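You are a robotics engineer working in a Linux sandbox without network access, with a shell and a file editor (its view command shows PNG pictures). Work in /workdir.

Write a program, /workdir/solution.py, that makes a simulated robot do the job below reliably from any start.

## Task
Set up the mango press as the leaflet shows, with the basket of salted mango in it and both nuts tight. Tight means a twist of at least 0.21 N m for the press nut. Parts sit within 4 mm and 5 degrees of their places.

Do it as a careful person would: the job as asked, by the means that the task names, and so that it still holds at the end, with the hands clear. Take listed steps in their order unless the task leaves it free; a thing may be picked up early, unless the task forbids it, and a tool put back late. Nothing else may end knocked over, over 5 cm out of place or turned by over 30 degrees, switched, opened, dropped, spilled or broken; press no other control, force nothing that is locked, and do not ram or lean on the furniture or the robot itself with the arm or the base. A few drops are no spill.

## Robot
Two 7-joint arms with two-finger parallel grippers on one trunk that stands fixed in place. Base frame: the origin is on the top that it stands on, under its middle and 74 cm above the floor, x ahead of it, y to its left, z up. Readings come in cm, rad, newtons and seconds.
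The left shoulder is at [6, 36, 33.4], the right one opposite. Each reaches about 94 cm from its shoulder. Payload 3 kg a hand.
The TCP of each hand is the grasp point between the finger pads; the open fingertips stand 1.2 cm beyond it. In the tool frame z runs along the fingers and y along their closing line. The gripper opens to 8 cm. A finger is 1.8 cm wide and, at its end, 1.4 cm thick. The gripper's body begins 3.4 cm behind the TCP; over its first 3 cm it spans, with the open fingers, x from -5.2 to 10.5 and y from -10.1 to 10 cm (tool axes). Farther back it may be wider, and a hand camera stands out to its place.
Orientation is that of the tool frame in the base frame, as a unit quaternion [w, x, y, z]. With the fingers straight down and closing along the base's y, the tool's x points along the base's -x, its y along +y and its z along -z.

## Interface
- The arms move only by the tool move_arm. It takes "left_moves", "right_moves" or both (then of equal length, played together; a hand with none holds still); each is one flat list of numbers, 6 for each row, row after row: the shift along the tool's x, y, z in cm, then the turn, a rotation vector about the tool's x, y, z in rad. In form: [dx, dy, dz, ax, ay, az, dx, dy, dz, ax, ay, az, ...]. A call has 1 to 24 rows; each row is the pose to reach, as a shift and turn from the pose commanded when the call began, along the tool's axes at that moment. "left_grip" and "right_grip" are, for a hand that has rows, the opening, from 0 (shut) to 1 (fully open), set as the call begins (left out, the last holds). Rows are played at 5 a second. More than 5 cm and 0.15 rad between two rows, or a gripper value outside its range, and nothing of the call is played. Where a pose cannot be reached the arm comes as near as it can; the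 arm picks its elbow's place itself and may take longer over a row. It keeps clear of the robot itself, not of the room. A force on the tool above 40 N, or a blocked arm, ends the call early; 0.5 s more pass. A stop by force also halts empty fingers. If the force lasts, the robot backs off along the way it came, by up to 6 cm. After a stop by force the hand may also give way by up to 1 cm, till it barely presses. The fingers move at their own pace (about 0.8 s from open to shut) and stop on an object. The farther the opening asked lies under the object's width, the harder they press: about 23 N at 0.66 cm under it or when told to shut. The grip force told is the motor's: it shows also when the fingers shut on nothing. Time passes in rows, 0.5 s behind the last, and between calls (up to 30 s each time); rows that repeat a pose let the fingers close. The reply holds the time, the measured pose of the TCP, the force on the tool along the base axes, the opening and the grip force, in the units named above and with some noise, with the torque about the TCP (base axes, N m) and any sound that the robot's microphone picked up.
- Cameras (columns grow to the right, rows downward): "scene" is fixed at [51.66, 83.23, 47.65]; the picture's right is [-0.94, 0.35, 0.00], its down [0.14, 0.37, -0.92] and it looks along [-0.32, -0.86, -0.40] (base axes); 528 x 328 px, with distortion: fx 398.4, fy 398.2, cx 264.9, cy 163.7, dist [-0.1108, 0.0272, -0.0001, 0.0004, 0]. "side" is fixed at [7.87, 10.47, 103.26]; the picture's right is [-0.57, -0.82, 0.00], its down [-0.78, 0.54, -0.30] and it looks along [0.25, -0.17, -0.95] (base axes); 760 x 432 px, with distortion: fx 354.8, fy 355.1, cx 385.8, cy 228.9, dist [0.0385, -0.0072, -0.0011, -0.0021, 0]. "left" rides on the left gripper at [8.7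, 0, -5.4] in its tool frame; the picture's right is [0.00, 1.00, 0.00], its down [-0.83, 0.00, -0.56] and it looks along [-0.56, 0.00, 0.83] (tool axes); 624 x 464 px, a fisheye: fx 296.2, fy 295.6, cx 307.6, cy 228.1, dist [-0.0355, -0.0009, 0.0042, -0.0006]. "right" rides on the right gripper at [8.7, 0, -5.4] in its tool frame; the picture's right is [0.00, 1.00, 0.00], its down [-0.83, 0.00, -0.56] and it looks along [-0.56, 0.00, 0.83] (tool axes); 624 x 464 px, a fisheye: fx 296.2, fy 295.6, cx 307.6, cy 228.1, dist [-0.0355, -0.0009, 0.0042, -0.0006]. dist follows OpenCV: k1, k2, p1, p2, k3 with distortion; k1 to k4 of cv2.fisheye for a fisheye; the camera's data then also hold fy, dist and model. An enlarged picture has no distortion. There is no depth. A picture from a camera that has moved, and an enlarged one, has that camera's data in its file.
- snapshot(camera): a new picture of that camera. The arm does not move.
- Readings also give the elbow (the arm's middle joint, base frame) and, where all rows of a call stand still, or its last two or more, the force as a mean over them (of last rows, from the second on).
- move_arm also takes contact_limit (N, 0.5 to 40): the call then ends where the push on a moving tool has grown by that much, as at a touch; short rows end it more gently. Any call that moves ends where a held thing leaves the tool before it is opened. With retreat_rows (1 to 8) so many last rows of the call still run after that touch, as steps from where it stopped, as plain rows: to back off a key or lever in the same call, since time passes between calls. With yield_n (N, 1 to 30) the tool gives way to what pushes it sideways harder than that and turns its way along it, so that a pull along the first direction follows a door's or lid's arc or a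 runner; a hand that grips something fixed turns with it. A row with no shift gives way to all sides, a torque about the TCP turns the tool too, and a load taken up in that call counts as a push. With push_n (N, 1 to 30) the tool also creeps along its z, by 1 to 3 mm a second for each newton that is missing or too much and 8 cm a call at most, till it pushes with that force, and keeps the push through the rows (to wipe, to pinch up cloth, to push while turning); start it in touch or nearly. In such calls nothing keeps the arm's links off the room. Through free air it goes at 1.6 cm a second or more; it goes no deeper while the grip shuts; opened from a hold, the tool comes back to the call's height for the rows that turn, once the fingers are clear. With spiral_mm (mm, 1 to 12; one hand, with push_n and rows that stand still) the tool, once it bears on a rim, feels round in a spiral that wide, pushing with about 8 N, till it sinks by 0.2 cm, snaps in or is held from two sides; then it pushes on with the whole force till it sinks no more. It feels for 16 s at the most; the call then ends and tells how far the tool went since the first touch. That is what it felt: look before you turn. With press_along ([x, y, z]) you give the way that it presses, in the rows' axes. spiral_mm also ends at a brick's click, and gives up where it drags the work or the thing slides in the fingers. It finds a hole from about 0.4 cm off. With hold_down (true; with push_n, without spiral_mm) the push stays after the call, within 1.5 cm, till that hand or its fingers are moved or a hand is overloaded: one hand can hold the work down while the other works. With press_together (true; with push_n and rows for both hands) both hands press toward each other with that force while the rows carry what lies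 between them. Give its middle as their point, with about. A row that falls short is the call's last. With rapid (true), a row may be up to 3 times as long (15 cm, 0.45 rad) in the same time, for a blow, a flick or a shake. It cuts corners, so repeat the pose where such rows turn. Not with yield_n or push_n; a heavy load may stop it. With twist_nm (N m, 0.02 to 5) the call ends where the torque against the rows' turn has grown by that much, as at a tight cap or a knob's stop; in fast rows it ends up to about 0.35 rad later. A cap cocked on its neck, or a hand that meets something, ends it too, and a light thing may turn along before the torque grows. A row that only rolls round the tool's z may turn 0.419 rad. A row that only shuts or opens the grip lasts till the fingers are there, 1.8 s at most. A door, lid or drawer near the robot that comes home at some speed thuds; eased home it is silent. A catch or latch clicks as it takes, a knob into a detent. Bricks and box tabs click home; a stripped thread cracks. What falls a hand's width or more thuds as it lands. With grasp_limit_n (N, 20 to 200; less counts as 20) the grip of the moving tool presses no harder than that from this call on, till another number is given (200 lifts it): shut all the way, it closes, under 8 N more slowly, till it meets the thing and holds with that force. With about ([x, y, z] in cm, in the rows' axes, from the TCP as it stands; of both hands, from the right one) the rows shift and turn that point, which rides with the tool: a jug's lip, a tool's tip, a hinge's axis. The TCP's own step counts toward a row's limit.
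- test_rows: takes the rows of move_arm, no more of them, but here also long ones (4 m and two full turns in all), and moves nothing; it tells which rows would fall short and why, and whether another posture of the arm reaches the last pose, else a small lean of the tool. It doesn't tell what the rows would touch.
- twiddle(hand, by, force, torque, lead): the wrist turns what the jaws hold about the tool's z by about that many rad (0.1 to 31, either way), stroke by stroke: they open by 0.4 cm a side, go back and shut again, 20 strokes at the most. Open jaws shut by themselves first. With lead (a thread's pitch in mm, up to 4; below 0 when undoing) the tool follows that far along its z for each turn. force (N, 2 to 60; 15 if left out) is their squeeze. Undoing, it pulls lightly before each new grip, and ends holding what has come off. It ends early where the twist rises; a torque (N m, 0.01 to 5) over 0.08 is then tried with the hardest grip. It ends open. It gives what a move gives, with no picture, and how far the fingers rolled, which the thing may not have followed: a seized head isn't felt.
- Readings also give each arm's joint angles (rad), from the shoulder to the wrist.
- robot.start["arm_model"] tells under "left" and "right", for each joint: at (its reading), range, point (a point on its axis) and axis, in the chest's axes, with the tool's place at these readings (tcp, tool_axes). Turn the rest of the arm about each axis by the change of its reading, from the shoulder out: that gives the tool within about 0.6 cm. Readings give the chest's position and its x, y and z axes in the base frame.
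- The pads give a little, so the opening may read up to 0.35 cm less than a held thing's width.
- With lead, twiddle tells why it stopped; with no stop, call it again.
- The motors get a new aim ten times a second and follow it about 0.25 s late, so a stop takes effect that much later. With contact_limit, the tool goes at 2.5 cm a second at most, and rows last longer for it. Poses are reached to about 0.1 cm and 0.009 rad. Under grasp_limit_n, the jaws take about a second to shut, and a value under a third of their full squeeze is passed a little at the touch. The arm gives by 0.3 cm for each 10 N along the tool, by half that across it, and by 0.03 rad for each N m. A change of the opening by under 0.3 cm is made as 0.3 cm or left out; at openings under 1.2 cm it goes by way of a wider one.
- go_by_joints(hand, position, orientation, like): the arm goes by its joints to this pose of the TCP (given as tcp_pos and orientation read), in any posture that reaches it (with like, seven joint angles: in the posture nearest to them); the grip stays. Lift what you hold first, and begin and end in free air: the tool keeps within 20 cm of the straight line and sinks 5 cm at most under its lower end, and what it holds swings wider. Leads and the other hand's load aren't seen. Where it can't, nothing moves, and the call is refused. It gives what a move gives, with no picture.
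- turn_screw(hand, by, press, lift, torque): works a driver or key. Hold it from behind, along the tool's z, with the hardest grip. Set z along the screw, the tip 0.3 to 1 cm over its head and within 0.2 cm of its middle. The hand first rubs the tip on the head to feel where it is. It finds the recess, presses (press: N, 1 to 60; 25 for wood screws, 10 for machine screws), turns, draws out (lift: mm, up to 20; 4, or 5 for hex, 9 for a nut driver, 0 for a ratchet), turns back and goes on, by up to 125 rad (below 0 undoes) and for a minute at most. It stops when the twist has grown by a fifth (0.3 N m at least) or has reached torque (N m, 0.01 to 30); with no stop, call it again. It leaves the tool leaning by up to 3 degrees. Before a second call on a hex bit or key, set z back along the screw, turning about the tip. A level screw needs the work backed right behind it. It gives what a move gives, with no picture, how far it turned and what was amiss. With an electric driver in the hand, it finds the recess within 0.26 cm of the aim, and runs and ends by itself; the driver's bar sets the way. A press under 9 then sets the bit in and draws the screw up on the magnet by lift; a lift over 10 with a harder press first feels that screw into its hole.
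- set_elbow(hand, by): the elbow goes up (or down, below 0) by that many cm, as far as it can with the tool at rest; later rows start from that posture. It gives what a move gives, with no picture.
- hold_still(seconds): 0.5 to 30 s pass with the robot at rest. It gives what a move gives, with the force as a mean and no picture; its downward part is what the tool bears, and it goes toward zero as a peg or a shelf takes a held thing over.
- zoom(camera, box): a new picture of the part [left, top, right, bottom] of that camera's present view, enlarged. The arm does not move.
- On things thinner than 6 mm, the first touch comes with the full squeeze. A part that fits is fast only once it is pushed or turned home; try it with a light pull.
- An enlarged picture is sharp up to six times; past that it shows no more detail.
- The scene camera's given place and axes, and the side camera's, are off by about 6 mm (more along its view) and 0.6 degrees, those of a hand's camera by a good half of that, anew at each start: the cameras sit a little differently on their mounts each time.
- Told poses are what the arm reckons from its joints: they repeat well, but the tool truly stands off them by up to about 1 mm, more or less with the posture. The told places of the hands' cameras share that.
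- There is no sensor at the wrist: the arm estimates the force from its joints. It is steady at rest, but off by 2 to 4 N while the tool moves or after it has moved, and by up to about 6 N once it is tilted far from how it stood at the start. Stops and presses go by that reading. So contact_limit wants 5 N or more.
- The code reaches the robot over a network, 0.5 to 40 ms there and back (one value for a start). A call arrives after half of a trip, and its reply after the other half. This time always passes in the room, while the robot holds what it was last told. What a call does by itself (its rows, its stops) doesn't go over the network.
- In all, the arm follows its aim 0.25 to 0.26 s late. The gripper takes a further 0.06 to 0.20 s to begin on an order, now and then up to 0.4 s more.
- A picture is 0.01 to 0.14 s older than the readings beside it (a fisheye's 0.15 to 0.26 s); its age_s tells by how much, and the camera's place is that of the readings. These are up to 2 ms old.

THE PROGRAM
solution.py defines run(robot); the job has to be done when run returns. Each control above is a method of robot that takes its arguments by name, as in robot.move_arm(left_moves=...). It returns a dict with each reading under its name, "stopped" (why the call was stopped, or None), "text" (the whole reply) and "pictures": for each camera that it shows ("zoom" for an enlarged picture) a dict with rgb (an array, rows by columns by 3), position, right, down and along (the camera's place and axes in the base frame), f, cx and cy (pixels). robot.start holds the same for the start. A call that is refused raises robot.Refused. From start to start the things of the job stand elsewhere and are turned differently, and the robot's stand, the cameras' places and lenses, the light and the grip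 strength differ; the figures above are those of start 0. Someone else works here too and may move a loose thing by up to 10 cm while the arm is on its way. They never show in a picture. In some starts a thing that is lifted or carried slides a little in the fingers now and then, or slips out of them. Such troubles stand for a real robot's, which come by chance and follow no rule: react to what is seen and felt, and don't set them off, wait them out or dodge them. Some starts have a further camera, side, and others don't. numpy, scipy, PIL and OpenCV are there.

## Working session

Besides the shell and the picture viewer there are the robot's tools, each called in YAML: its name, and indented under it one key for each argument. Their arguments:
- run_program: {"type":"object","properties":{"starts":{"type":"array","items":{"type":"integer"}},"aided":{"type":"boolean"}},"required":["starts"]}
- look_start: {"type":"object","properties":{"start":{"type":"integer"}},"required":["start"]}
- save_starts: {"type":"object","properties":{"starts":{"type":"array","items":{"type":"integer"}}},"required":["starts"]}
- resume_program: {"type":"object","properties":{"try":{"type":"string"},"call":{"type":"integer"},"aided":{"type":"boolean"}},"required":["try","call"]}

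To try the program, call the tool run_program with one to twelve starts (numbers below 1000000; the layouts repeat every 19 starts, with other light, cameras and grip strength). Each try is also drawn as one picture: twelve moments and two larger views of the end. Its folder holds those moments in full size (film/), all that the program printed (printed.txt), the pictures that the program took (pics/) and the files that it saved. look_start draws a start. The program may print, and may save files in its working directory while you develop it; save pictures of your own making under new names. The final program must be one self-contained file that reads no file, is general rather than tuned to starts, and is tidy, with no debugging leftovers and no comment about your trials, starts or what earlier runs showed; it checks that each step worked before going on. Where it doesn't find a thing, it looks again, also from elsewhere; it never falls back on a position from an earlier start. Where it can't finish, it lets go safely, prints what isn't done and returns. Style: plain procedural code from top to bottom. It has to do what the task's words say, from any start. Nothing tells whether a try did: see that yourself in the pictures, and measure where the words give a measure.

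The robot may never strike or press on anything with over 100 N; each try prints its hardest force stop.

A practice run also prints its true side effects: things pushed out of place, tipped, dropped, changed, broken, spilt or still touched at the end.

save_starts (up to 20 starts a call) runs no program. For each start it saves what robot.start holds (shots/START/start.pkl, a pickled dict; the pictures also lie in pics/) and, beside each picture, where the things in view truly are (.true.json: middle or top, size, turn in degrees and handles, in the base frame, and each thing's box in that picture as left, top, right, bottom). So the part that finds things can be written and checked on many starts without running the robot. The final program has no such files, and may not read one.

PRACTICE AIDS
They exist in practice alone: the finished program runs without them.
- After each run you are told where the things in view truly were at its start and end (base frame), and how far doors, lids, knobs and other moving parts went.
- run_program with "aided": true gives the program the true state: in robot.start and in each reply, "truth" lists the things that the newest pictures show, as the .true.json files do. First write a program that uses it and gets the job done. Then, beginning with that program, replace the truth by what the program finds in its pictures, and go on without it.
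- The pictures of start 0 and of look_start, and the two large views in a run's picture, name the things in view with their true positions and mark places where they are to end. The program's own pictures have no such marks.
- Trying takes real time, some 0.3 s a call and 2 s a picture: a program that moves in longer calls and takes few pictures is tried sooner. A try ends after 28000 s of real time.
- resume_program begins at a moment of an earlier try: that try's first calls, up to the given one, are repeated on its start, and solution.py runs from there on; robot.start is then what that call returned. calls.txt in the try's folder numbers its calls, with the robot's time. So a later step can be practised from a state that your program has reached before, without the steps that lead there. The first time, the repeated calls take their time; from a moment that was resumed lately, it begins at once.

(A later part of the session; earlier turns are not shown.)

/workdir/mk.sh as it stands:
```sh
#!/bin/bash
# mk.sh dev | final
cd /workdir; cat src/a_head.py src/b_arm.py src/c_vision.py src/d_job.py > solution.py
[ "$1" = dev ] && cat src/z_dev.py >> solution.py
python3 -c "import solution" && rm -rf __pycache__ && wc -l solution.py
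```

```bash
cd /workdir && ./mk.sh dev && awk '/PLAN bar/{f=1} f' runs/053_start107/log.txt | cut -c1-190 | head -90
```

```text
1400 solution.py
[309 p39] PLAN bar left [25.44, -30.04, 2.2] -48 -> -90 lean 0 cost 12.3 room 3.4
[318 p40]   locate bar [21.77, -26.02, 0.81] 0.79 err [0.07, 0.08, 0.01] tilt 0 yaw -48
[330 p41]   locate bar [21.79, -26.03, 0.87] 0.53 err [0.09, 0.07, 0.07] tilt 0 yaw -48
[337 p41]   grip 35.7 2.73
[342 p42]   held bar [5.57, 0.05, 1.39] [-0.01, 0.17, -0.73] foot 19.56 0.8 open 2.73 err [0.12, 0.02, 0.06] tilt 0 yaw -47
[346 p43]   held bar [5.62, 0.14, 1.42] [-0.04, -0.31, 0.08] foot 19.71 0.7 open 2.73 err [0.14, 0.06, 0.11] tilt 0 yaw -90
[346 p43]   press [33.15, 3.18, 0.74] -0.7 0.57 err [0.15, -0.12, -0.06] tilt 0 yaw 0
[349 p44]   held bar [5.64, 0.1, 1.4] [0.0, 0.28, 0.02] foot 17.31 0.75 open 2.73 err [0.1, 0.06, 0.11] tilt 0 yaw -91
[349 p44]   press [33.21, 3.21, 0.82] -1.2 0.56 err [0.21, -0.09, 0.02] tilt 0 yaw 0
[359 p44]   stop move_arm stopped in row 17 (left hand): the force on the tool changed by as much as was asked; the commanded pose now l [32.93, -2.28, 15.52] [-0.8, -0.2, 0.9]
[360 p45]   held bar [5.71, 0.12, 1.03] [0.0, 4.05, 0.1] foot 14.48 0.74 open 2.73 err [0.17, 0.13, 0.08] tilt 4 yaw -91
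[362 p46]   held bar [5.7, 0.08, 1.05] [-0.03, -0.14, -0.11] foot 19.53 0.79 open 2.73 err [0.19, 0.07, 0.03] tilt 1 yaw -91
[365 p47]   held bar [5.71, 0.11, 1.01] [-0.03, -0.06, 0.03] foot 19.69 0.74 open 2.73 err [0.21, 0.04, 0.09] tilt 0 yaw -91
[365 p47]   press [33.21, 3.26, 0.85] -0.9 0.6 err [0.21, -0.04, 0.05] tilt 0 yaw 0
[368 p48]   held bar [5.72, 0.11, 1.0] [-0.03, 0.04, 0.09] foot 17.35 0.72 open 2.73 err [0.11, 0.1, 0.05] tilt 1 yaw -91
[368 p48]   press [33.2, 3.28, 0.87] -1.0 0.62 err [0.2, -0.02, 0.07] tilt 0 yaw 0
[377 p48]   stop move_arm stopped in row 17 (left hand): the force on the tool changed by as much as was asked; the commanded pose now l [32.94, -2.29, 15.45] [0.9, -0.7, -0.3]
[378 p49]   held bar [5.76, 0.09, 0.66] [0.01, 3.43, -0.09] foot 14.4 0.72 open 2.73 err [0.15, 0.11, 0.1] tilt 4 yaw -91
[381 p50]   held bar [5.74, 0.11, 0.71] [-0.02, -0.46, 0.02] foot 19.57 0.8 open 2.73 err [0.19, 0.04, 0.07] tilt 1 yaw -91
[383 p51]   held bar [5.76, 0.09, 0.74] [-0.01, -0.0, 0.07] foot 19.62 0.78 open 2.73 err [0.12, 0.1, 0.02] tilt 0 yaw -91
[383 p51]   press [33.18, 3.24, 0.82] -1.0 0.62 err [0.18, -0.06, 0.02] tilt 0 yaw 0
[387 p52]   held bar [5.75, 0.09, 0.71] [0.0, 0.06, 0.03] foot 17.39 0.79 open 2.73 err [0.16, 0.04, 0.09] tilt 0 yaw -91
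[387 p52]   press [33.22, 3.26, 0.85] -1.0 0.62 err [0.22, -0.04, 0.05] tilt 0 yaw 0
[394 p52]   stop move_arm stopped in row 5 (left hand): the force on the tool changed by as much as was asked; the commanded pose now li [33.02, -2.41, 17.83] [0.5, -0.2, -1.0]
[395 p53]   held bar [5.78, 0.15, 0.7] [0.02, 0.06, 0.09] foot 16.45 0.79 open 2.73 err [0.11, 0.15, 0.05] tilt 1 yaw -91
[400 p53]   stop move_arm stopped in row 2 (left hand): it sank and bears again, or is held from two sides; the commanded pose is now th [33.01, -2.28, 15.27] [-0.2, -0.4, 1.6]
[400 p53] move_arm {'left_moves': [0.0, 0.0, 0.0, 0.0, 0.0, 0.0, 0.0, 0.0, 0.0, 0.0, 0.0, 0.0], 'push_n': 7, 'spiral_mm': 3, 'press_along': [0.1171933955899301, 0.0027406762533696144, 0.9931
[401 p54]   held bar [5.77, 0.11, 0.68] [0.04, 0.1, 0.28] foot 13.93 0.74 open 2.73 err [0.14, 0.07, 0.03] tilt 1 yaw -90
[404 p55]   press [33.14, 3.31, 0.88] -0.2 0.6 err [0.14, 0.01, 0.08] tilt 0 yaw 0
[404 p55]   seated bar [0.01, -0.01, -0.04] 0.3 0.86 err [0.15, 0.02, 0.04] tilt 0 yaw -90
[404 p55] PLAN nut left [23.94, -10.67, 2.15] -175 -> -90 lean 0 cost 4.6 room 1.6
[411 p56]   locate nut [23.94, -10.77, 0.8] 0.7 err [0.04, 0.03, 0.0] tilt 0 yaw 155
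[422 p57]   locate nut [23.93, -10.89, 0.81] 0.51 err [0.03, -0.09, 0.01] tilt 0 yaw 155
[428 p57]   grip 35.5 2.94
[432 p58]   held upturned nut [-0.01, 0.08, 0.84] [-0.0, -0.08, -0.0] foot 20.19 0.29 open 2.94 
[432 p58]   held nut [-0.04, 0.06, 1.24] [0.03, -0.04, 0.0] foot 19.79 0.62 open 2.94 err [0.09, -0.01, 0.09] tilt 0 yaw 155
[434 p59]   held nut [-0.03, 0.06, 1.23] [0.03, -0.13, -0.0] foot 19.8 0.63 open 2.94 err [0.1, -0.0, 0.1] tilt 0 yaw 155
[438 p60]   held nut [-0.08, 0.16, 1.24] [0.01, -0.23, -0.0] foot 19.72 0.62 open 2.94 err [0.11, -0.03, 0.12] tilt 0 yaw -120
[438 p60]   press [33.13, 3.3, 0.85] 0.0 0.6 err [0.13, -0.0, 0.05] tilt 0 yaw 0
[442 p61]   held nut [-0.1, 0.16, 1.24] [-0.0, -0.27, 0.0] foot 17.38 0.62 open 2.94 err [0.12, -0.01, 0.08] tilt 0 yaw -120
[442 p61]   press [33.13, 3.27, 0.87] 0.0 0.63 err [0.13, -0.03, 0.07] tilt 0 yaw 0
[446 p61]   stop move_arm stopped in row 6 (left hand): the force on the tool changed by as much as was asked; the commanded pose now li [32.98, 11.19, 17.49] [0.6, -1.9, 0.9]
[447 p62]   held nut [-0.12, 0.14, 1.27] [0.01, -0.27, 0.0] foot 16.22 0.64 open 2.94 err [0.13, -0.02, 0.12] tilt 0 yaw -120
[450 p63]   press [33.13, 3.29, 0.86] 0.1 0.63 err [0.13, -0.01, 0.06] tilt 0 yaw 0
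[450 p63]   seated nut [0.03, -0.02, 0.08] 0.6 0.71 err [0.14, 0.02, 0.15] tilt 0 yaw -120
[454 p64]   press [33.12, 3.29, 0.85] 0.1 0.62 err [0.12, -0.01, 0.05] tilt 0 yaw 0
[454 p64]   seated nut [0.01, -0.02, 0.1] 0.3 0.64 err [0.12, 0.0, 0.15] tilt 0 yaw -120
[525 p64] twiddle {'hand': 'left', 'by': 17.5, 'lead': 1.25, 'torque': 0.24} 17.506 7 None [32.97, 11.12, 16.88] [0.8, 0.2, 0.6] [-0.07, 0.24, 0.06]
[530 p65]   press [33.13, 3.29, 0.87] 0.1 0.61 err [0.13, -0.01, 0.07] tilt 0 yaw 0
[530 p65]   seated nut [0.04, -0.01, 0.1] 0.6 0.68 err [0.12, 0.04, 0.11] tilt 0 yaw -41
[600 p65] twiddle {'hand': 'left', 'by': 17.5, 'lead': 1.25, 'torque': 0.24} 17.506 7 None [32.96, 11.1, 16.82] [0.8, -2.1, -0.6] [0.24, 0.12, 0.11]
[606 p66]   press [33.1, 3.29, 0.84] 0.1 0.6 err [0.1, -0.01, 0.04] tilt 0 yaw 0
[606 p66]   seated nut [0.06, -0.02, 0.12] 0.7 0.7 err [0.1, 0.05, 0.16] tilt 0 yaw 38
[637 p66] twiddle {'hand': 'left', 'by': 7.0, 'lead': 1.25, 'torque': 0.24} 3.595 4 the twist at the wrist rose to the torque asked for [32.96, 11.14, 17.2] [0.1, -1.1, 0.0] [0.06, 0.07, 0.2
[641 p67]   after seated nut err [0.08, -0.01, 0.04] tilt 0 yaw -166 bed [([33.0, 3.3], 0)]
[642 p68]   press [33.1, 3.29, 0.86] 0.1 0.62 err [0.1, -0.01, 0.06] tilt 0 yaw 0
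[642 p68]   seated nut [0.02, -0.01, 0.01] 1.0 0.65 err [0.1, 0.01, 0.07] tilt 0 yaw -166
[650 p68]   grip 27.7 2.94
[657 p69]   press [33.13, 3.31, 0.84] 0.1 0.62 err [0.13, 0.01, 0.04] tilt 0 yaw 0
[657 p69]   seated nut [0.04, -0.02, 0.03] 0.6 0.7 err [0.13, 0.05, 0.08] tilt 0 yaw -170
[664 p69]   grip 28.4 2.88
[671 p70]   press [33.12, 3.34, 0.84] -0.0 0.62 err [0.12, 0.04, 0.04] tilt 0 yaw 0
[671 p70]   seated nut [0.01, -0.03, 0.01] 0.8 0.64 err [0.15, 0.05, 0.04] tilt 0 yaw -173
[678 p70]   grip 27.7 2.94
[684 p71]   press [33.11, 3.32, 0.84] -0.1 0.61 err [0.11, -0.08, 0.04] tilt 0 yaw 0
[684 p71]   seated nut [0.03, -0.04, 0.03] 0.7 0.65 err [0.17, -0.04, 0.06] tilt 0 yaw -173
[691 p71]   grip 27.4 2.88
[698 p72]   press [33.11, 3.34, 0.85] -0.1 0.61 err [0.11, -0.06, 0.05] tilt 0 yaw 0
[698 p72]   seated nut [0.08, 0.0, 0.07] 0.8 0.67 err [0.12, 0.02, 0.12] tilt 0 yaw -174
[705 p72]   grip 27.2 2.88
[713 p73]   press [33.12, 3.35, 0.84] -0.2 0.61 err [0.12, -0.05, 0.04] tilt 0 yaw 0
[713 p73]   seated nut [0.09, -0.0, 0.08] 0.7 0.67 err [0.15, 0.04, 0.12] tilt 0 yaw -175
[720 p73]   grip 27.5 2.94
[727 p74]   after seated nut err [0.04, -0.05, 0.04] tilt 0 yaw -175 bed [([33.0, 3.4], 0)]
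[728 p75]   press [33.11, 3.37, 0.83] -0.3 0.64 err [0.11, -0.03, 0.03] tilt 0 yaw 0
[728 p75]   seated nut [0.06, -0.01, 0.04] 0.9 0.71 err [0.06, 0.03, 0.07] tilt 0 yaw -175
[733 p75] PLAN nut right [39.3, -25.49, 2.15] 15 -> 90 lean 0 cost 4.0 room 3.1
[737 p76]   locate nut [39.23, -25.49, 0.8] 0.74 err [0.03, 0.11, 0.0] tilt 0 yaw 177
[748 p77]   locate nut [39.33, -25.53, 0.81] 0.56 err [0.13, 0.07, 0.01] tilt 0 yaw 177
[754 p77]   grip 35.7 2.85
[758 p78]   held upturned nut [0.09, 0.03, 0.97] [-0.01, -0.12, -0.0] foot 20.04 0.32 open 2.85 
[758 p78]   held nut [-0.06, 0.03, 1.47] [-0.01, 0.24, 0.0] foot 19.54 0.64 open 2.85 err [0.28, 0.06, -0.06] tilt 0 yaw 177
[760 p79]   held nut [-0.07, 0.03, 1.47] [-0.02, 0.25, 0.0] foot 19.53 0.63 open 2.85 err [0.29, 0.07, -0.07] tilt 0 yaw 177
[764 p80]   held nut [-0.05, -0.08, 1.46] [0.03, -0.0, 0.0] foot 19.64 0.6 open 2.85 err [0.1, 0.18, -0.06] tilt 0 yaw -108
[764 p80]   press [33.11, 3.5, 0.8] -0.3 0.52 err [0.11, 0.1, 0.0] tilt 0 yaw 0
[767 p81]   held nut [0.01, -0.08, 1.4] [0.01, 0.03, 0.0] foot 17.4 0.61 open 2.85 err [0.11, 0.19, -0.0] tilt 1 yaw -108
[767 p81]   press [33.11, 3.51, 0.77] -0.2 0.51 err [0.11, 0.11, -0.03] tilt 0 yaw 0
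[772 p81]   stop move_arm stopped in row 6 (right hand): the force on the tool changed by as much as was asked; the commanded pose now l [32.95, -4.26, 17.59] [1.1, 0.6, 0.6]
[773 p82]   held nut [0.04, -0.12, 1.44] [-0.01, -0.1, 0.0] foot 16.15 0.51 open 2.85 err [0.08, 0.11, 0.05] tilt 0 yaw -107
[776 p83]   press [33.12, 3.51, 0.79] -0.2 0.53 err [0.12, 0.11, -0.01] tilt 0 yaw 0
```

run_program:
  starts: [89,32,25,91,92,93]
  aided: true

```text
start 89: the program ran to its end; ended at 1038 s after 613 calls; force stops 0; side effects: none; picture: runs/058_start89/film.png
truly, at the start (base frame, cm): brine dish middle [33.2, 22.8, 2.1], turned -90.0 degrees; mango basket middle [33.8, -16.2, 4.3], turned -90.0 degrees; pressing plate middle [21.0, 21.8, 2.3], turned -90.0 degrees; pressure block middle [32.0, 32.7, 3.5], turned -116.0 degrees; press bar middle [18.8, -18.9, 1.6], turned -90.0 degrees; press nut middle [33.3, -26.8, 1.5], turned 42.0 degrees; press nut middle [17.1, -2.5, 1.5], turned -106.0 degrees; mango press leaflet middle [53.8, -8.0, 13.3], turned -89.0 degrees; press bed middle [28.0, 3.3, 8.6], turned -90.0 degrees; press work board middle [28.0, 3.3, 0.4], turned -90.0 degrees
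truly, at the end (base frame, cm): brine dish middle [27.9, 3.3, 4.2], turned -123.0 degrees; mango basket middle [27.9, 3.3, 6.8], turned -60.0 degrees; pressing plate middle [28.0, 3.4, 10.0], turned -67.0 degrees; pressure block middle [27.9, 3.3, 12.0], turned -122.0 degrees; press bar middle [27.9, 3.3, 14.6], turned -92.0 degrees; press nut middle [28.2, 11.1, 16.1], turned -49.0 degrees; press nut middle [27.6, -4.5, 16.1], turned -63.0 degrees; mango press leaflet middle [53.8, -8.0, 13.3], turned -89.0 degrees
The mango press is set up, and both nuts are tight.

start 32: the program ran to its end; ended at 1090 s after 649 calls; force stops 0; side effects: none; picture: runs/058_start32/film.png
truly, at the start (base frame, cm): brine dish middle [33.2, 22.8, 2.1], turned -90.0 degrees; mango basket middle [33.8, -16.2, 4.3], turned -90.0 degrees; pressing plate middle [21.0, 21.8, 2.3], turned -90.0 degrees; pressure block middle [32.0, 32.7, 3.5], turned -116.0 degrees; press bar middle [18.8, -18.9, 1.6], turned -90.0 degrees; press nut middle [33.3, -26.8, 1.5], turned 42.0 degrees; press nut middle [17.1, -2.5, 1.5], turned -106.0 degrees; mango press leaflet middle [53.8, -7.9, 13.3], turned -89.0 degrees; press bed middle [28.0, 3.3, 8.6], turned -90.0 degrees; press work board middle [28.0, 3.3, 0.4], turned -90.0 degrees
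truly, at the end (base frame, cm): brine dish middle [28.0, 3.3, 4.2], turned -124.0 degrees; mango basket middle [28.0, 3.3, 6.8], turned -61.0 degrees; pressing plate middle [28.0, 3.3, 10.0], turned -81.0 degrees; pressure block middle [28.1, 3.3, 12.0], turned -121.0 degrees; press bar middle [28.0, 3.3, 14.6], turned -91.0 degrees; press nut middle [27.9, -4.5, 16.1], turned -46.0 degrees; press nut middle [28.1, 11.1, 16.1], turned -64.0 degrees; mango press leaflet middle [53.8, -7.9, 13.3], turned -89.0 degrees
Trying the plate again: the plate has been moved.
The mango press is set up, and both nuts are tight.

start 25: the program ran to its end; ended at 1042 s after 592 calls; force stops 0; side effects: none; picture: runs/058_start25/film.png
truly, at the start (base frame, cm): brine dish middle [38.2, 22.8, 2.1], turned -90.0 degrees; mango basket middle [38.8, -16.2, 4.3], turned -90.0 degrees; pressing plate middle [24.7, 23.6, 2.3], turned 31.0 degrees; pressure block middle [39.0, 32.4, 3.5], turned 145.0 degrees; press bar middle [23.8, -18.9, 1.6], turned -90.0 degrees; press nut middle [31.7, -20.8, 1.5], turned 176.0 degrees; press nut middle [39.6, -23.9, 1.5], turned -145.0 degrees; mango press leaflet middle [59.0, 4.2, 13.3], turned -83.0 degrees; press bed middle [33.0, 3.3, 8.6], turned -90.0 degrees; press work board middle [33.0, 3.3, 0.4], turned -90.0 degrees
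truly, at the end (base frame, cm): brine dish middle [33.0, 3.4, 4.2], turned -121.0 degrees; mango basket middle [33.0, 3.3, 6.8], turned -91.0 degrees; pressing plate middle [33.0, 3.3, 10.0], turned 40.0 degrees; pressure block middle [32.9, 3.3, 12.0], turned 109.0 degrees; press bar middle [33.0, 3.4, 14.6], turned -91.0 degrees; press nut middle [33.1, 11.2, 16.1], turned 145.0 degrees; press nut middle [32.8, -4.4, 16.1], turned -89.0 degrees; mango press leaflet middle [59.0, 4.2, 13.3], turned -83.0 degrees
The mango press is set up, and both nuts are tight.

start 91: the program ran to its end; ended at 1179 s after 683 calls; force stops 0; side effects: none; picture: runs/058_start91/film.png
truly, at the start (base frame, cm): brine dish middle [33.2, 17.8, 2.1], turned -90.0 degrees; mango basket middle [33.8, -21.2, 4.3], turned -90.0 degrees; pressing plate middle [21.0, 16.8, 2.3], turned -90.0 degrees; pressure block middle [20.0, 24.3, 3.5], turned -76.0 degrees; press bar middle [18.8, -23.9, 1.6], turned -90.0 degrees; press nut middle [18.0, 1.6, 1.5], turned 104.0 degrees; press nut middle [24.5, -32.1, 1.5], turned 87.0 degrees; mango press leaflet middle [55.2, 6.1, 13.3], turned -89.0 degrees; press bed middle [28.0, -1.7, 8.6], turned -90.0 degrees; press work board middle [28.0, -1.7, 0.4], turned -90.0 degrees
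truly, at the end (base frame, cm): brine dish middle [27.9, -1.6, 4.2], turned -121.0 degrees; mango basket middle [27.9, -1.6, 6.8], turned -61.0 degrees; pressing plate middle [28.0, -1.7, 10.0], turned -60.0 degrees; pressure block middle [28.0, -1.7, 12.0], turned -82.0 degrees; press bar middle [27.9, -1.7, 14.6], turned -91.0 degrees; press nut middle [27.8, -9.4, 16.1], turned 19.0 degrees; press nut middle [28.0, 6.2, 16.1], turned 71.0 degrees; mango press leaflet middle [55.2, 6.1, 13.3], turned -89.0 degrees
Trying the plate again: while lifting the plate: stopped in row 9 (right hand): the held thing left the tool.
Trying the plate again: while lifting the plate: stopped in row 5 (right hand): the held thing left the tool.
Trying the plate again: while lifting the plate: stopped in row 4 (right hand): the held thing left the tool.
The mango press is set up, and both nuts are tight.

start 92: the program ran to its end; ended at 1151 s after 677 calls; force stops 0; side effects: none; picture: runs/058_start92/film.png
truly, at the start (base frame, cm): brine dish middle [38.4, 22.0, 2.1], turned 11.0 degrees; mango basket middle [38.8, -16.2, 4.3], turned -90.0 degrees; pressing plate middle [23.4, 21.2, 2.3], turned -5.0 degrees; pressure block middle [21.9, 10.6, 3.5], turned 175.0 degrees; press bar middle [23.8, -18.9, 1.6], turned -90.0 degrees; press nut middle [30.0, -13.2, 1.5], turned -90.0 degrees; press nut middle [29.8, -21.4, 1.5], turned -150.0 degrees; mango press leaflet middle [60.6, -4.4, 13.3], turned -91.0 degrees
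truly, at the end (base frame, cm): brine dish middle [32.9, 3.4, 4.2], turned -58.0 degrees; mango basket middle [32.9, 3.4, 6.8], turned -61.0 degrees; pressing plate middle [32.9, 3.3, 10.0], turned 4.0 degrees; pressure block middle [32.9, 3.3, 12.0], turned -136.0 degrees; press bar middle [32.9, 3.3, 14.6], turned -90.0 degrees; press nut middle [33.0, 11.2, 16.1], turned -65.0 degrees; press nut middle [32.8, -4.4, 16.1], turned -169.0 degrees; mango press leaflet middle [60.6, -4.4, 13.3], turned -91.0 degrees
Trying the dish again: while lifting the dish: stopped in row 4 (left hand): the held thing left the tool.
Trying the nut again: while lifting the nut: stopped in row 10 (right hand): the held thing left the tool.
Trying the nut again: the nut has been moved.
Trying the nut again: while lifting the nut: stopped in row 5 (right hand): the held thing left the tool.
The mango press is set up, and both nuts are tight.

start 93: the program ran to its end; ended at 1208 s after 720 calls; force stops 0; side effects: none; picture: runs/058_start93/film.png
truly, at the start (base frame, cm): brine dish middle [33.2, 12.8, 2.1], turned -90.0 degrees; mango basket middle [33.8, -26.2, 4.3], turned -90.0 degrees; pressing plate middle [17.0, 18.1, 2.3], turned -179.0 degrees; pressure block middle [32.9, 23.5, 3.5], turned 46.0 degrees; press bar middle [18.8, -28.9, 1.6], turned -90.0 degrees; press nut middle [23.7, -26.8, 1.5], turned -123.0 degrees; press nut middle [23.4, -32.7, 1.5], turned -110.0 degrees; mango press leaflet middle [54.1, -7.9, 13.3], turned -91.0 degrees
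truly, at the end (base frame, cm): brine dish middle [27.8, -6.6, 4.2], turned -102.0 degrees; mango basket middle [27.9, -6.6, 6.8], turned -35.0 degrees; pressing plate middle [27.9, -6.6, 10.0], turned 175.0 degrees; pressure block middle [27.9, -6.6, 12.0], turned 58.0 degrees; press bar middle [27.8, -6.6, 14.6], turned -91.0 degrees; press nut middle [28.0, 1.2, 16.1], turned -124.0 degrees; press nut middle [27.8, -14.4, 16.1], turned -121.0 degrees; mango press leaflet middle [54.1, -7.9, 13.3], turned -91.0 degrees
Trying the basket again: the basket is no longer where it was.
Trying the basket again: while lifting the basket: stopped in row 9 (left hand): the held thing left the tool.
Trying the block again: while bringing the block to the press: stopped in row 7 (right hand): the held thing left the tool.
Trying the block again: the block has been moved.
Trying the nut again: while lifting the nut: stopped in row 6 (left hand): the held thing left the tool.
The mango press is set up, and both nuts are tight.
```

```bash
cd /workdir; cat rep.sh; ./rep.sh 058 | cut -c1-200 | head -70; grep -H "go_by_joints\|set_elbow\|ELBOW" runs/058_*/log.txt | cut -c1-170
```

```text
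#!/bin/bash
for d in runs/$1*; do python3 - $d <<'P'
import sys,re
t=open(sys.argv[1]+'/log.txt').read(); out=[]; tw=''; y0=None; g=None; fresh=True
for l in t.split('\n'):
    if ' grip ' in l and not g: g=l.split()[3]
    if 'PLAN nut' in l: fresh=True
    if '] twiddle' in l:
        m=re.search(r"'torque': (\S+)\} (\S+) (\d+) (.*?) \[(.*?)\]",l); tw+=('F' if float(m[1])>.35 else '')+f"{float(m[2]):.0f}"+('R' if 'twist' in m[4] else '' if m[4]=='None' else '?'+m[4][:30])+' '
    if 'seated nut' in l:
        m=re.search(r'yaw (-?\d+)',l)
        if m and fresh: y0=int(m[1]); fresh=False; tw+='| '
        elif m: tw+=f"<{(y0-int(m[1])+180)%360-180}> "
    if re.search('SOUND|ELBOW|CHAOS',l) or ('  stop' in l and 'changed by as much' not in l): out.append(re.sub(r'stopped in row \d+|; the commanded.*?(?=\[)|\(the readings.*?(?=\[)',' ',l)[:150])
print(sys.argv[1][5:],'grip',g,tw); [print('   ',o) for o in out]
P
done
058_start25 grip 44.4 | <0> 18 <-77> 18 <-156> 6 <12> <13> <13> <16> <16> <18> <18> <18> <18> <18> | <0> 18 <-76> 18 <-152> 3R <9> <9> <16> <16> <16> <17> <18> <18> <18> 
    [611 p55]   stop move_arm   (left hand): the torque grew by the amount asked [32.97, 11.24, 17.29] [1.1, 0.7, -0.9]
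058_start32 grip 25.3 | <0> 18 <-81> 18 <-159> 3R <5> <5> <14> <16> <16> <17> <18> <19> <19> | <0> 18 <-78> 18 <-154> 3R <9> <9> <14> <15> <17> <17> <17> <17> <17> 
058_start89 grip 26.6 | <0> 18 <-74> 18 <-154> 7 <10> <12> <12> <15> <16> <17> <18> <19> <20> <20> | <0> 18 <-75> 18 <-152> 3R <8> <8> <13> <15> <17> <18> <19> <20> <20> 
    [362 p46]   stop move_arm   (left hand): it sank and bears again, or is held from two sides [27.94, 3.46, 15.12] [1.2, -0.4, 0.3]
    [618 p60]   stop move_arm   (left hand): the torque grew by the amount asked [28.07, 11.28, 17.35] [0.6, -0.4, -0.2]
058_start91 grip 19.6 | <0> 18 <-76> 18 <-156> 5R <11> <11> <13> <14> <15> <15> <15> <16> <16> | <0> 18 <-79> 18 <-155> 6 <10> <10> 0R <11> <11> <13> <13> <13> <14> <15> <15> <15> 
    [220 p24]   stop move_arm   (right hand): the held thing left the tool [20.95, 16.8, 16.04] [0.0, -0.3, -0.5]
    [247 p26]   stop move_arm   (right hand): the held thing left the tool [21.11, 16.83, 10.59] [0.1, -0.2, -0.3]
    [273 p28]   stop move_arm   (right hand): the held thing left the tool [20.91, 16.79, 9.05] [-0.5, 0.5, -0.2]
058_start92 grip 41.1 | <0> 18 <-77> 18 <-155> 6R <12> <12> <16> <18> <18> <19> <19> <19> <19> | <0> 18 <-77> 18 <-156> 5R <12> <12> <14> <15> <16> <17> <17> <17> <17> 
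    [95 p10]   stop move_arm   (left hand): the held thing left the tool [39.89, 27.02, 7.96] [-0.4, -0.4, -2.0]
    [384 p47]   stop move_arm   (right hand): the held thing left the tool [30.11, -13.06, 16.13] [0.0, -0.4, -2.2]
    [384 p47] SOUND heard: thud
    [430 p51]   stop move_arm   (right hand): the held thing left the tool [35.53, -20.31, 8.14] [-0.3, 0.0, -0.2]
058_start93 grip 43.2 | <0> 18 <-80> 18 <-159> 3R <8> <8> <14> <14> <15> <16> <16> <17> <17> | <0> 18 <-75> 18 <-158> 5R <11> <11> <15> <16> <16> <17> <17> <18> <18> 
    [188 p21]   stop move_arm   (left hand): the held thing left the tool [29.74, -31.31, 19.6] [0.4, 3.1, 0.0]
    [319 p38]   stop move_arm   (right hand): the held thing left the tool [30.43, 8.11, 22.19] [0.9, 3.6, -1.8]
    [319 p38] SOUND heard: thud
    [826 p81]   stop move_arm   (left hand): the held thing left the tool [23.39, -32.76, 9.64] [-0.2, 3.3, 0.2]
runs/058_start25/log.txt:[7 p0] go_by_joints ('right', [2.29, -32.39, 65.7], [3.7, -36.6, 66.02], [0.34, -0.33, 0.02, 2.4, 0.0, 1.07, 0.35]) 
runs/058_start25/log.txt:[20 p2] go_by_joints ('right', [-0.19, -42.0, 64.9], [-1.31, -37.92, 65.18], [0.24, -0.49, -0.01, 2.54, -0.01, 1.09, -1.32]) 
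runs/058_start25/log.txt:[24 p2] go_by_joints ('right', [0.91, -32.99, 65.5], [4.3, -37.1, 66.0], [0.69, -0.32, 0.03, 2.59, 0.01, 0.87, 0.37]) 
runs/058_start25/log.txt:[29 p3] go_by_joints ('right', [7.5, -31.71, 65.79], [8.21, -32.19, 65.8], [0.92, -0.12, 0.06, 2.38, 0.0, 0.88, 1.51]) 
runs/058_start25/log.txt:[45 p5] go_by_joints ('right', [9.3, -36.5, 65.9], [9.0, -35.41, 65.9], [0.38, -0.16, -0.06, 2.19, -0.01, 1.11, -0.18]) 
runs/058_start25/log.txt:[132 p15] go_by_joints ('right', [3.9, -33.59, 65.9], [6.41, -35.01, 66.0], [1.04, -0.22, 0.02, 2.49, 0.0, 0.86, -0.51]) 
runs/058_start25/log.txt:[909 p75] go_by_joints ('right', [2.7, -36.01, 65.91], [4.41, -37.52, 65.99], [0.85, -0.32, 0.03, 2.59, -0.02, 0.87, -0.69]) 
runs/058_start25/log.txt:[1023 p82] go_by_joints ('right', [6.9, -39.6, 65.78], [4.58, -37.7, 65.99], [0.88, -0.32, -0.01, 2.59, -0.01, 0.87, -1.4]) 
runs/058_start32/log.txt:[5 p0] go_by_joints ('right', [11.19, -34.79, 65.61], [10.02, -33.22, 65.69], [0.65, -0.1, -0.02, 2.12, -0.0, 1.13, 0.62]) 
runs/058_start32/log.txt:[19 p2] go_by_joints ('right', [0.31, -43.89, 64.61], [-1.51, -37.81, 65.09], [0.24, -0.49, -0.0, 2.54, -0.0, 1.09, -1.33]) 
runs/058_start32/log.txt:[23 p2] go_by_joints ('right', [-2.5, -33.49, 64.79], [2.49, -38.91, 65.71], [0.75, -0.4, 0.03, 2.66, 0.01, 0.88, 0.44]) 
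runs/058_start32/log.txt:[28 p3] go_by_joints ('right', [4.69, -33.42, 65.92], [6.59, -34.4, 66.0], [1.05, -0.2, 0.04, 2.47, 0.01, 0.87, 1.61]) 
runs/058_start32/log.txt:[42 p5] go_by_joints ('right', [7.59, -39.19, 65.9], [5.71, -36.4, 66.09], [0.62, -0.27, -0.02, 2.45, 0.0, 0.96, -0.76]) 
runs/058_start32/log.txt:[52 p6] go_by_joints ('left', [-3.0, 35.21, 64.78], [3.22, 39.5, 65.7], [0.96, -0.39, 0.04, 2.65, 0.02, 0.88, 1.51]) 
runs/058_start32/log.txt:[153 p16] go_by_joints ('right', [2.8, -35.42, 65.9], [5.5, -36.61, 66.1], [1.14, -0.28, 0.03, 2.55, 0.01, 0.87, -0.41]) 
runs/058_start32/log.txt:[159 p16] go_by_joints ('left', [11.71, 37.6, 65.49], [11.1, 35.1, 65.59], [0.21, -0.1, -0.02, 2.03, 0.0, 1.2, 0.19]) 
runs/058_start32/log.txt:[214 p23] go_by_joints ('right', [11.41, -35.91, 65.59], [11.28, -35.29, 65.59], [0.3, -0.09, -0.1, 2.03, -0.01, 1.21, 0.2]) 
runs/058_start32/log.txt:[218 p23] go_by_joints ('right', [6.8, -32.7, 65.9], [7.7, -33.5, 65.9], [0.73, -0.16, 0.09, 2.36, 0.01, 0.94, -0.15]) 
runs/058_start32/log.txt:[222 p23] go_by_joints ('right', [9.7, -28.31, 64.9], [9.7, -28.31, 64.9], [0.87, 0.01, 0.26, 2.22, -0.01, 0.91, -0.31]) 
runs/058_start32/log.txt:[242 p25] go_by_joints ('right', [12.0, -22.41, 62.5], [10.0, -21.9, 62.6], [1.26, 0.21, 0.05, 1.96, -0.01, 0.97, -0.5]) 
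runs/058_start32/log.txt:[454 p58] go_by_joints ('right', [9.31, -28.61, 64.99], [9.31, -28.61, 64.99], [0.7, -0.0, 0.44, 2.24, -0.0, 0.92, -0.44]) 
runs/058_start32/log.txt:[461 p59] go_by_joints ('right', [9.22, -28.81, 65.09], [9.21, -28.7, 65.1], [0.67, -0.01, 0.46, 2.25, 0.01, 0.9, -1.06]) 
runs/058_start32/log.txt:[541 p60] go_by_joints ('right', [9.3, -28.61, 65.02], [9.4, -28.6, 65.01], [0.61, -0.0, 0.53, 2.24, -0.0, 0.91, -0.83]) 
runs/058_start32/log.txt:[619 p61] go_by_joints ('right', [8.91, -28.9, 65.2], [8.9, -28.9, 65.1], [0.6, -0.02, 0.54, 2.26, -0.0, 0.88, -0.84]) 
runs/058_start32/log.txt:[659 p63] go_by_joints ('right', [8.92, -28.88, 65.1], [8.99, -28.89, 65.11], [0.56, -0.02, 0.57, 2.26, 0.03, 0.89, -0.85]) 
runs/058_start32/log.txt:[676 p64] go_by_joints ('right', [9.19, -28.81, 65.1], [9.28, -28.71, 65.11], [0.65, -0.01, 0.48, 2.25, 0.01, 0.9, -0.83]) 
runs/058_start32/log.txt:[693 p65] go_by_joints ('right', [9.3, -28.69, 65.11], [9.3, -28.69, 65.11], [0.72, -0.01, 0.41, 2.25, 0.01, 0.9, -0.81]) 
runs/058_start32/log.txt:[707 p66] go_by_joints ('right', [9.31, -28.71, 65.11], [9.4, -28.71, 65.11], [0.78, -0.01, 0.35, 2.24, 0.0, 0.91, -0.8]) 
runs/058_start32/log.txt:[723 p67] go_by_joints ('right', [9.3, -28.81, 65.09], [9.3, -28.81, 65.09], [0.84, -0.01, 0.3, 2.25, 0.0, 0.9, -0.8]) 
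runs/058_start32/log.txt:[742 p68] go_by_joints ('right', [9.37, -28.72, 64.99], [9.39, -28.59, 65.01], [0.84, -0.0, 0.3, 2.24, 0.0, 0.91, -1.41]) 
runs/058_start32/log.txt:[808 p78] go_by_joints ('left', [2.19, 30.91, 65.41], [7.18, 33.59, 65.99], [1.07, -0.18, 0.01, 2.44, -0.01, 0.89, -0.49]) 
runs/058_start32/log.txt:[965 p81] go_by_joints ('left', [3.22, 32.0, 65.7], [6.88, 33.99, 66.01], [1.06, -0.19, 0.02, 2.45, -0.01, 0.87, -0.73]) 
runs/058_start32/log.txt:[1059 p87] go_by_joints ('left', [3.49, 31.72, 65.7], [7.07, 33.69, 66.0], [1.05, -0.18, 0.02, 2.44, 0.0, 0.88, -0.74]) 
runs/058_start89/log.txt:[6 p0] go_by_joints ('right', [11.69, -34.82, 65.49], [10.3, -32.88, 65.6], [0.64, -0.09, -0.01, 2.11, 0.0, 1.12, 0.63]) 
runs/058_start89/log.txt:[20 p2] go_by_joints ('right', [0.21, -43.79, 64.61], [-1.39, -37.91, 65.09], [0.24, -0.49, -0.01, 2.54, -0.0, 1.09, -1.33]) 
runs/058_start89/log.txt:[24 p2] go_by_joints ('right', [-2.6, -33.6, 64.78], [2.4, -39.09, 65.71], [0.76, -0.4, 0.02, 2.66, 0.0, 0.88, 0.44]) 
runs/058_start89/log.txt:[29 p3] go_by_joints ('right', [4.62, -33.43, 65.9], [6.71, -34.5, 65.99], [1.08, -0.2, 0.02, 2.47, 0.0, 0.88, 1.63]) 
runs/058_start89/log.txt:[41 p5] go_by_joints ('right', [8.1, -35.5, 66.0], [6.6, -34.59, 66.0], [1.03, -0.21, 0.02, 2.48, 0.0, 0.87, -1.56]) 
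runs/058_start89/log.txt:[132 p15] go_by_joints ('right', [3.01, -35.93, 65.9], [5.11, -36.8, 66.0], [1.1, -0.29, 0.06, 2.56, 0.02, 0.86, -0.42]) 
runs/058_start89/log.txt:[191 p22] go_by_joints ('right', [11.42, -35.9, 65.58], [11.19, -35.0, 65.61], [0.18, -0.09, 0.01, 2.02, -0.0, 1.21, 0.2]) 
runs/058_start89/log.txt:[195 p22] go_by_joints ('right', [6.92, -32.7, 65.91], [7.91, -33.71, 65.9], [0.8, -0.16, 0.03, 2.36, 0.0, 0.94, -0.14]) 
runs/058_start89/log.txt:[244 p29] go_by_joints ('right', [5.3, -33.59, 66.0], [6.71, -34.39, 65.99], [1.03, -0.2, 0.03, 2.47, 0.0, 0.88, -1.2]) 
runs/058_start91/log.txt:[20 p2] go_by_joints ('right', [-2.9, -36.5, 64.8], [0.41, -40.5, 65.31], [0.7, -0.48, 0.02, 2.73, 0.01, 0.89, 0.37]) 
runs/058_start91/log.txt:[25 p3] go_by_joints ('right', [0.39, -36.7, 65.59], [3.79, -38.78, 65.88], [0.99, -0.36, 0.04, 2.63, 0.02, 0.87, 1.53]) 
runs/058_start91/log.txt:[35 p4] go_by_joints ('right', [8.09, -40.5, 65.69], [4.7, -38.32, 66.0], [1.0, -0.34, -0.02, 2.6, -0.01, 0.87, -1.15]) 
runs/058_start91/log.txt:[51 p6] go_by_joints ('left', [-0.01, 32.4, 65.3], [5.69, 35.81, 66.09], [1.02, -0.26, 0.04, 2.52, 0.02, 0.87, 1.57]) 
runs/058_start91/log.txt:[132 p15] go_by_joints ('right', [0.5, -39.62, 65.39], [3.21, -41.0, 65.59], [1.09, -0.43, 0.02, 2.68, 0.01, 0.88, -0.48]) 
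runs/058_start91/log.txt:[192 p22] go_by_joints ('right', [11.41, -35.68, 65.6], [11.29, -35.2, 65.59], [0.29, -0.09, -0.09, 2.02, -0.01, 1.21, 0.2]) 
runs/058_start91/log.txt:[196 p22] go_by_joints ('right', [6.0, -33.1, 65.89], [7.09, -34.1, 65.99], [0.8, -0.19, 0.06, 2.42, 0.01, 0.91, -0.22]) 
runs/058_start91/log.txt:[227 p24] go_by_joints ('right', [9.41, -26.2, 64.42], [9.01, -26.01, 64.41], [1.23, 0.07, 0.07, 2.15, -0.0, 0.92, -0.54]) 
runs/058_start91/log.txt:[782 p69] go_by_joints ('left', [-9.02, 36.5, 62.37], [2.12, 42.9, 65.12], [1.09, -0.5, 0.03, 2.74, 0.01, 0.91, 0.27]) 
runs/058_start91/log.txt:[904 p79] go_by_joints ('left', [7.89, 29.49, 65.4], [8.9, 30.0, 65.39], [1.09, -0.05, 0.02, 2.3, 0.02, 0.9, -0.83]) 
runs/058_start91/log.txt:[1050 p81] go_by_joints ('left', [7.02, 29.31, 65.4], [8.62, 30.2, 65.4], [1.0, -0.06, 0.12, 2.31, 0.01, 0.89, -0.86]) 
runs/058_start91/log.txt:[1160 p89] go_by_joints ('left', [7.41, 29.49, 65.4], [8.59, 30.1, 65.41], [0.96, -0.06, 0.16, 2.3, 0.01, 0.9, -0.84]) 
runs/058_start92/log.txt:[22 p2] go_by_joints ('right', [0.5, -33.49, 65.5], [3.81, -37.5, 65.99], [0.69, -0.34, 0.03, 2.6, 0.01, 0.87, 0.36]) 
runs/058_start92/log.txt:[27 p3] go_by_joints ('right', [6.82, -32.2, 65.8], [7.69, -32.7, 65.89], [0.9, -0.14, 0.08, 2.41, 0.02, 0.88, 1.5]) 
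runs/058_start92/log.txt:[250 p31] go_by_joints ('right', [6.72, -31.61, 65.81], [7.91, -32.1, 65.8], [1.11, -0.12, 0.01, 2.38, -0.0, 0.87, 0.12]) 
runs/058_start92/log.txt:[358 p45] go_by_joints ('right', [11.51, -35.9, 65.59], [11.4, -35.29, 65.6], [0.33, -0.09, -0.13, 2.02, -0.01, 1.21, 0.2]) 
runs/058_start92/log.txt:[482 p59] go_by_joints ('right', [11.41, -27.8, 64.49], [11.0, -27.52, 64.5], [1.0, 0.05, 0.06, 2.17, 0.0, 0.92, -0.54]) 
runs/058_start92/log.txt:[562 p61] go_by_joints ('right', [11.5, -27.7, 64.51], [11.2, -27.5, 64.5], [0.85, 0.05, 0.2, 2.17, -0.01, 0.92, -0.82]) 
runs/058_start92/log.txt:[641 p62] go_by_joints ('right', [11.7, -27.8, 64.5], [11.3, -27.51, 64.51], [0.86, 0.06, 0.19, 2.17, -0.0, 0.92, -0.82]) 
runs/058_start92/log.txt:[704 p64] go_by_joints ('right', [11.61, -27.61, 64.52], [11.32, -27.4, 64.49], [0.87, 0.06, 0.19, 2.17, -0.01, 0.92, -0.84]) 
runs/058_start92/log.txt:[794 p71] go_by_joints ('right', [10.6, -27.01, 64.5], [10.88, -27.2, 64.51], [1.11, 0.06, -0.06, 2.16, 0.01, 0.92, -0.74]) 
runs/058_start92/log.txt:[798 p71] go_by_joints ('right', [9.01, -36.51, 65.9], [8.2, -35.0, 65.98], [0.43, -0.18, -0.0, 2.21, -0.0, 1.11, -0.08]) 
runs/058_start92/log.txt:[849 p79] go_by_joints ('left', [6.48, 30.49, 65.6], [8.58, 31.89, 65.69], [0.95, -0.11, 0.03, 2.36, 0.01, 0.88, -1.11]) 
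runs/058_start92/log.txt:[1008 p82] go_by_joints ('left', [6.0, 30.59, 65.61], [8.4, 32.2, 65.81], [0.97, -0.12, 0.02, 2.38, -0.0, 0.86, -0.78]) 
runs/058_start92/log.txt:[1102 p87] go_by_joints ('left', [6.7, 30.6, 65.6], [8.62, 31.79, 65.69], [0.94, -0.1, 0.04, 2.36, 0.0, 0.89, -0.79]) 
runs/058_start93/log.txt:[20 p2] go_by_joints ('right', [-4.79, -36.39, 64.2], [-1.3, -41.2, 64.8], [0.64, -0.53, 0.02, 2.77, 0.01, 0.9, 0.32]) 
runs/058_start93/log.txt:[26 p3] go_by_joints ('right', [-2.9, -38.71, 64.71], [1.5, -41.91, 65.2], [0.94, -0.48, 0.02, 2.73, 0.01, 0.89, 1.48]) 
runs/058_start93/log.txt:[32 p4] go_by_joints ('right', [5.3, -43.41, 65.2], [2.18, -41.2, 65.4], [0.94, -0.46, 0.0, 2.62, 0.0, 0.98, -0.1]) 
runs/058_start93/log.txt:[39 p5] go_by_joints ('right', [5.1, -44.19, 65.01], [1.8, -41.7, 65.3], [0.92, -0.48, -0.02, 2.72, -0.01, 0.9, -1.7]) 
runs/058_start93/log.txt:[53 p6] go_by_joints ('left', [5.28, 30.6, 65.61], [7.98, 32.01, 65.8], [1.13, -0.12, -0.02, 2.38, 0.0, 0.88, 1.65]) 
runs/058_start93/log.txt:[247 p28] go_by_joints ('right', [7.0, -30.8, 65.6], [7.9, -31.09, 65.62], [1.08, -0.09, 0.08, 2.35, 0.01, 0.89, -0.71]) 
runs/058_start93/log.txt:[333 p40] go_by_joints ('right', [-1.99, -38.9, 64.9], [1.89, -42.0, 65.2], [0.95, -0.48, -0.02, 2.72, -0.01, 0.9, 1.3]) 
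runs/058_start93/log.txt:[356 p44] go_by_joints ('right', [-1.71, -39.18, 65.0], [2.01, -42.11, 65.2], [0.96, -0.48, -0.03, 2.73, -0.01, 0.9, 1.31]) 
runs/058_start93/log.txt:[514 p67] go_by_joints ('left', [-0.39, 32.32, 65.2], [5.31, 35.4, 66.12], [0.99, -0.25, 0.11, 2.5, -0.14, 0.99, -0.91]) 
runs/058_start93/log.txt:[757 p75] go_by_joints ('left', [-1.72, 33.79, 65.09], [4.4, 38.0, 66.0], [0.99, -0.33, 0.03, 2.6, 0.0, 0.87, -0.69]) 
runs/058_start93/log.txt:[879 p89] go_by_joints ('left', [34.32, 33.38, 49.4], [10.32, 26.51, 64.39], [1.09, 0.07, 0.07, 2.15, 0.01, 0.92, -0.94]) 
runs/058_start93/log.txt:[963 p91] go_by_joints ('left', [11.98, 27.2, 64.3], [10.39, 26.51, 64.3], [1.06, 0.07, 0.11, 2.15, -0.01, 0.92, -1.03]) 
runs/058_start93/log.txt:[1043 p92] go_by_joints ('left', [12.2, 27.1, 64.18], [10.3, 26.3, 64.31], [1.1, 0.08, 0.07, 2.14, -0.02, 0.93, -1.03]) 
runs/058_start93/log.txt:[1118 p94] go_by_joints ('left', [12.1, 26.99, 64.2], [10.4, 26.3, 64.3], [1.09, 0.08, 0.07, 2.14, -0.0, 0.93, -1.04]) 
```

View /workdir/runs/058_start93/film.png

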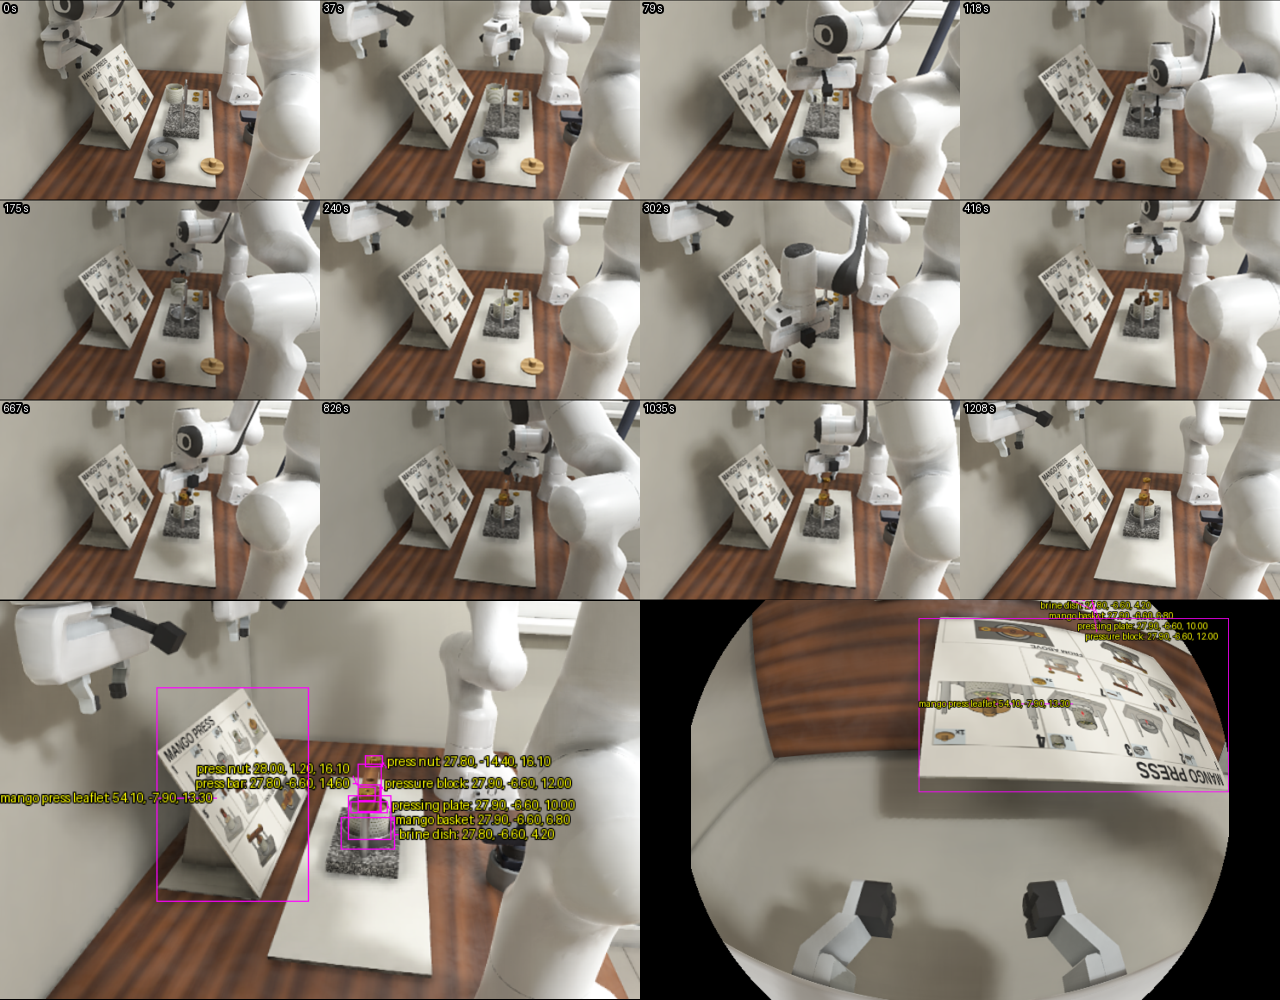

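```bash
cd /workdir && ls -d runs/0{2[0-8],32,47,48,49,50,53,58}_*/ 2>/dev/null | wc -l; cat runs/0{2[0-8],32,47,48,49,50,53,58}_*/printed.txt 2>/dev/null | grep -i "left the tool" | sed -E 's/stopped in row [0-9]+ \((left|right) hand\)//' | sed -E 's/^.*(while [a-z ]+).*/\1/' | sort | uniq -c | sort -rn; grep -H "left the tool" runs/0{2[0-8],32,47,48,50,53,58}_*/log.txt 2>/dev/null | grep "stop move" | python3 -c "
import sys,re
for l in sys.stdin:
    m=re.findall(r'\[([-0-9., ]+)\]',l); p=[float(x) for x in m[0].split(',')]
    if p[2]>17.5: print(l.split('/')[1],p)"
```

```text
87
     14 while lifting the nut
     10 while lifting the basket
      8 while lifting the bar
      7 while lifting the block
      4 while lifting the plate
      4 while lifting the dish
      3 while bringing the block to the press
      1 while snugging the nut up
      1 while bringing the nut to the press
      1 while bringing the dish to the press
020_start20 [23.79, -18.79, 20.97]
020_start4 [28.57, 16.86, 22.14]
021_start33 [33.76, -13.34, 20.55]
026_start34 [21.98, 18.1, 22.1]
026_start38 [33.02, -4.46, 21.09]
026_start39 [35.02, -15.15, 24.88]
026_start41 [23.77, -18.75, 20.52]
026_start41 [23.48, -18.85, 20.83]
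027_start45 [30.89, 18.13, 20.93]
027_start49 [35.68, 32.58, 20.92]
028_start41 [37.3, -18.23, 18.49]
028_start74 [23.35, -32.61, 20.99]
047_start77 [22.0, -1.21, 21.07]
053_start69 [34.92, -15.3, 19.03]
058_start93 [29.74, -31.31, 19.6]
058_start93 [30.43, 8.11, 22.19]
```

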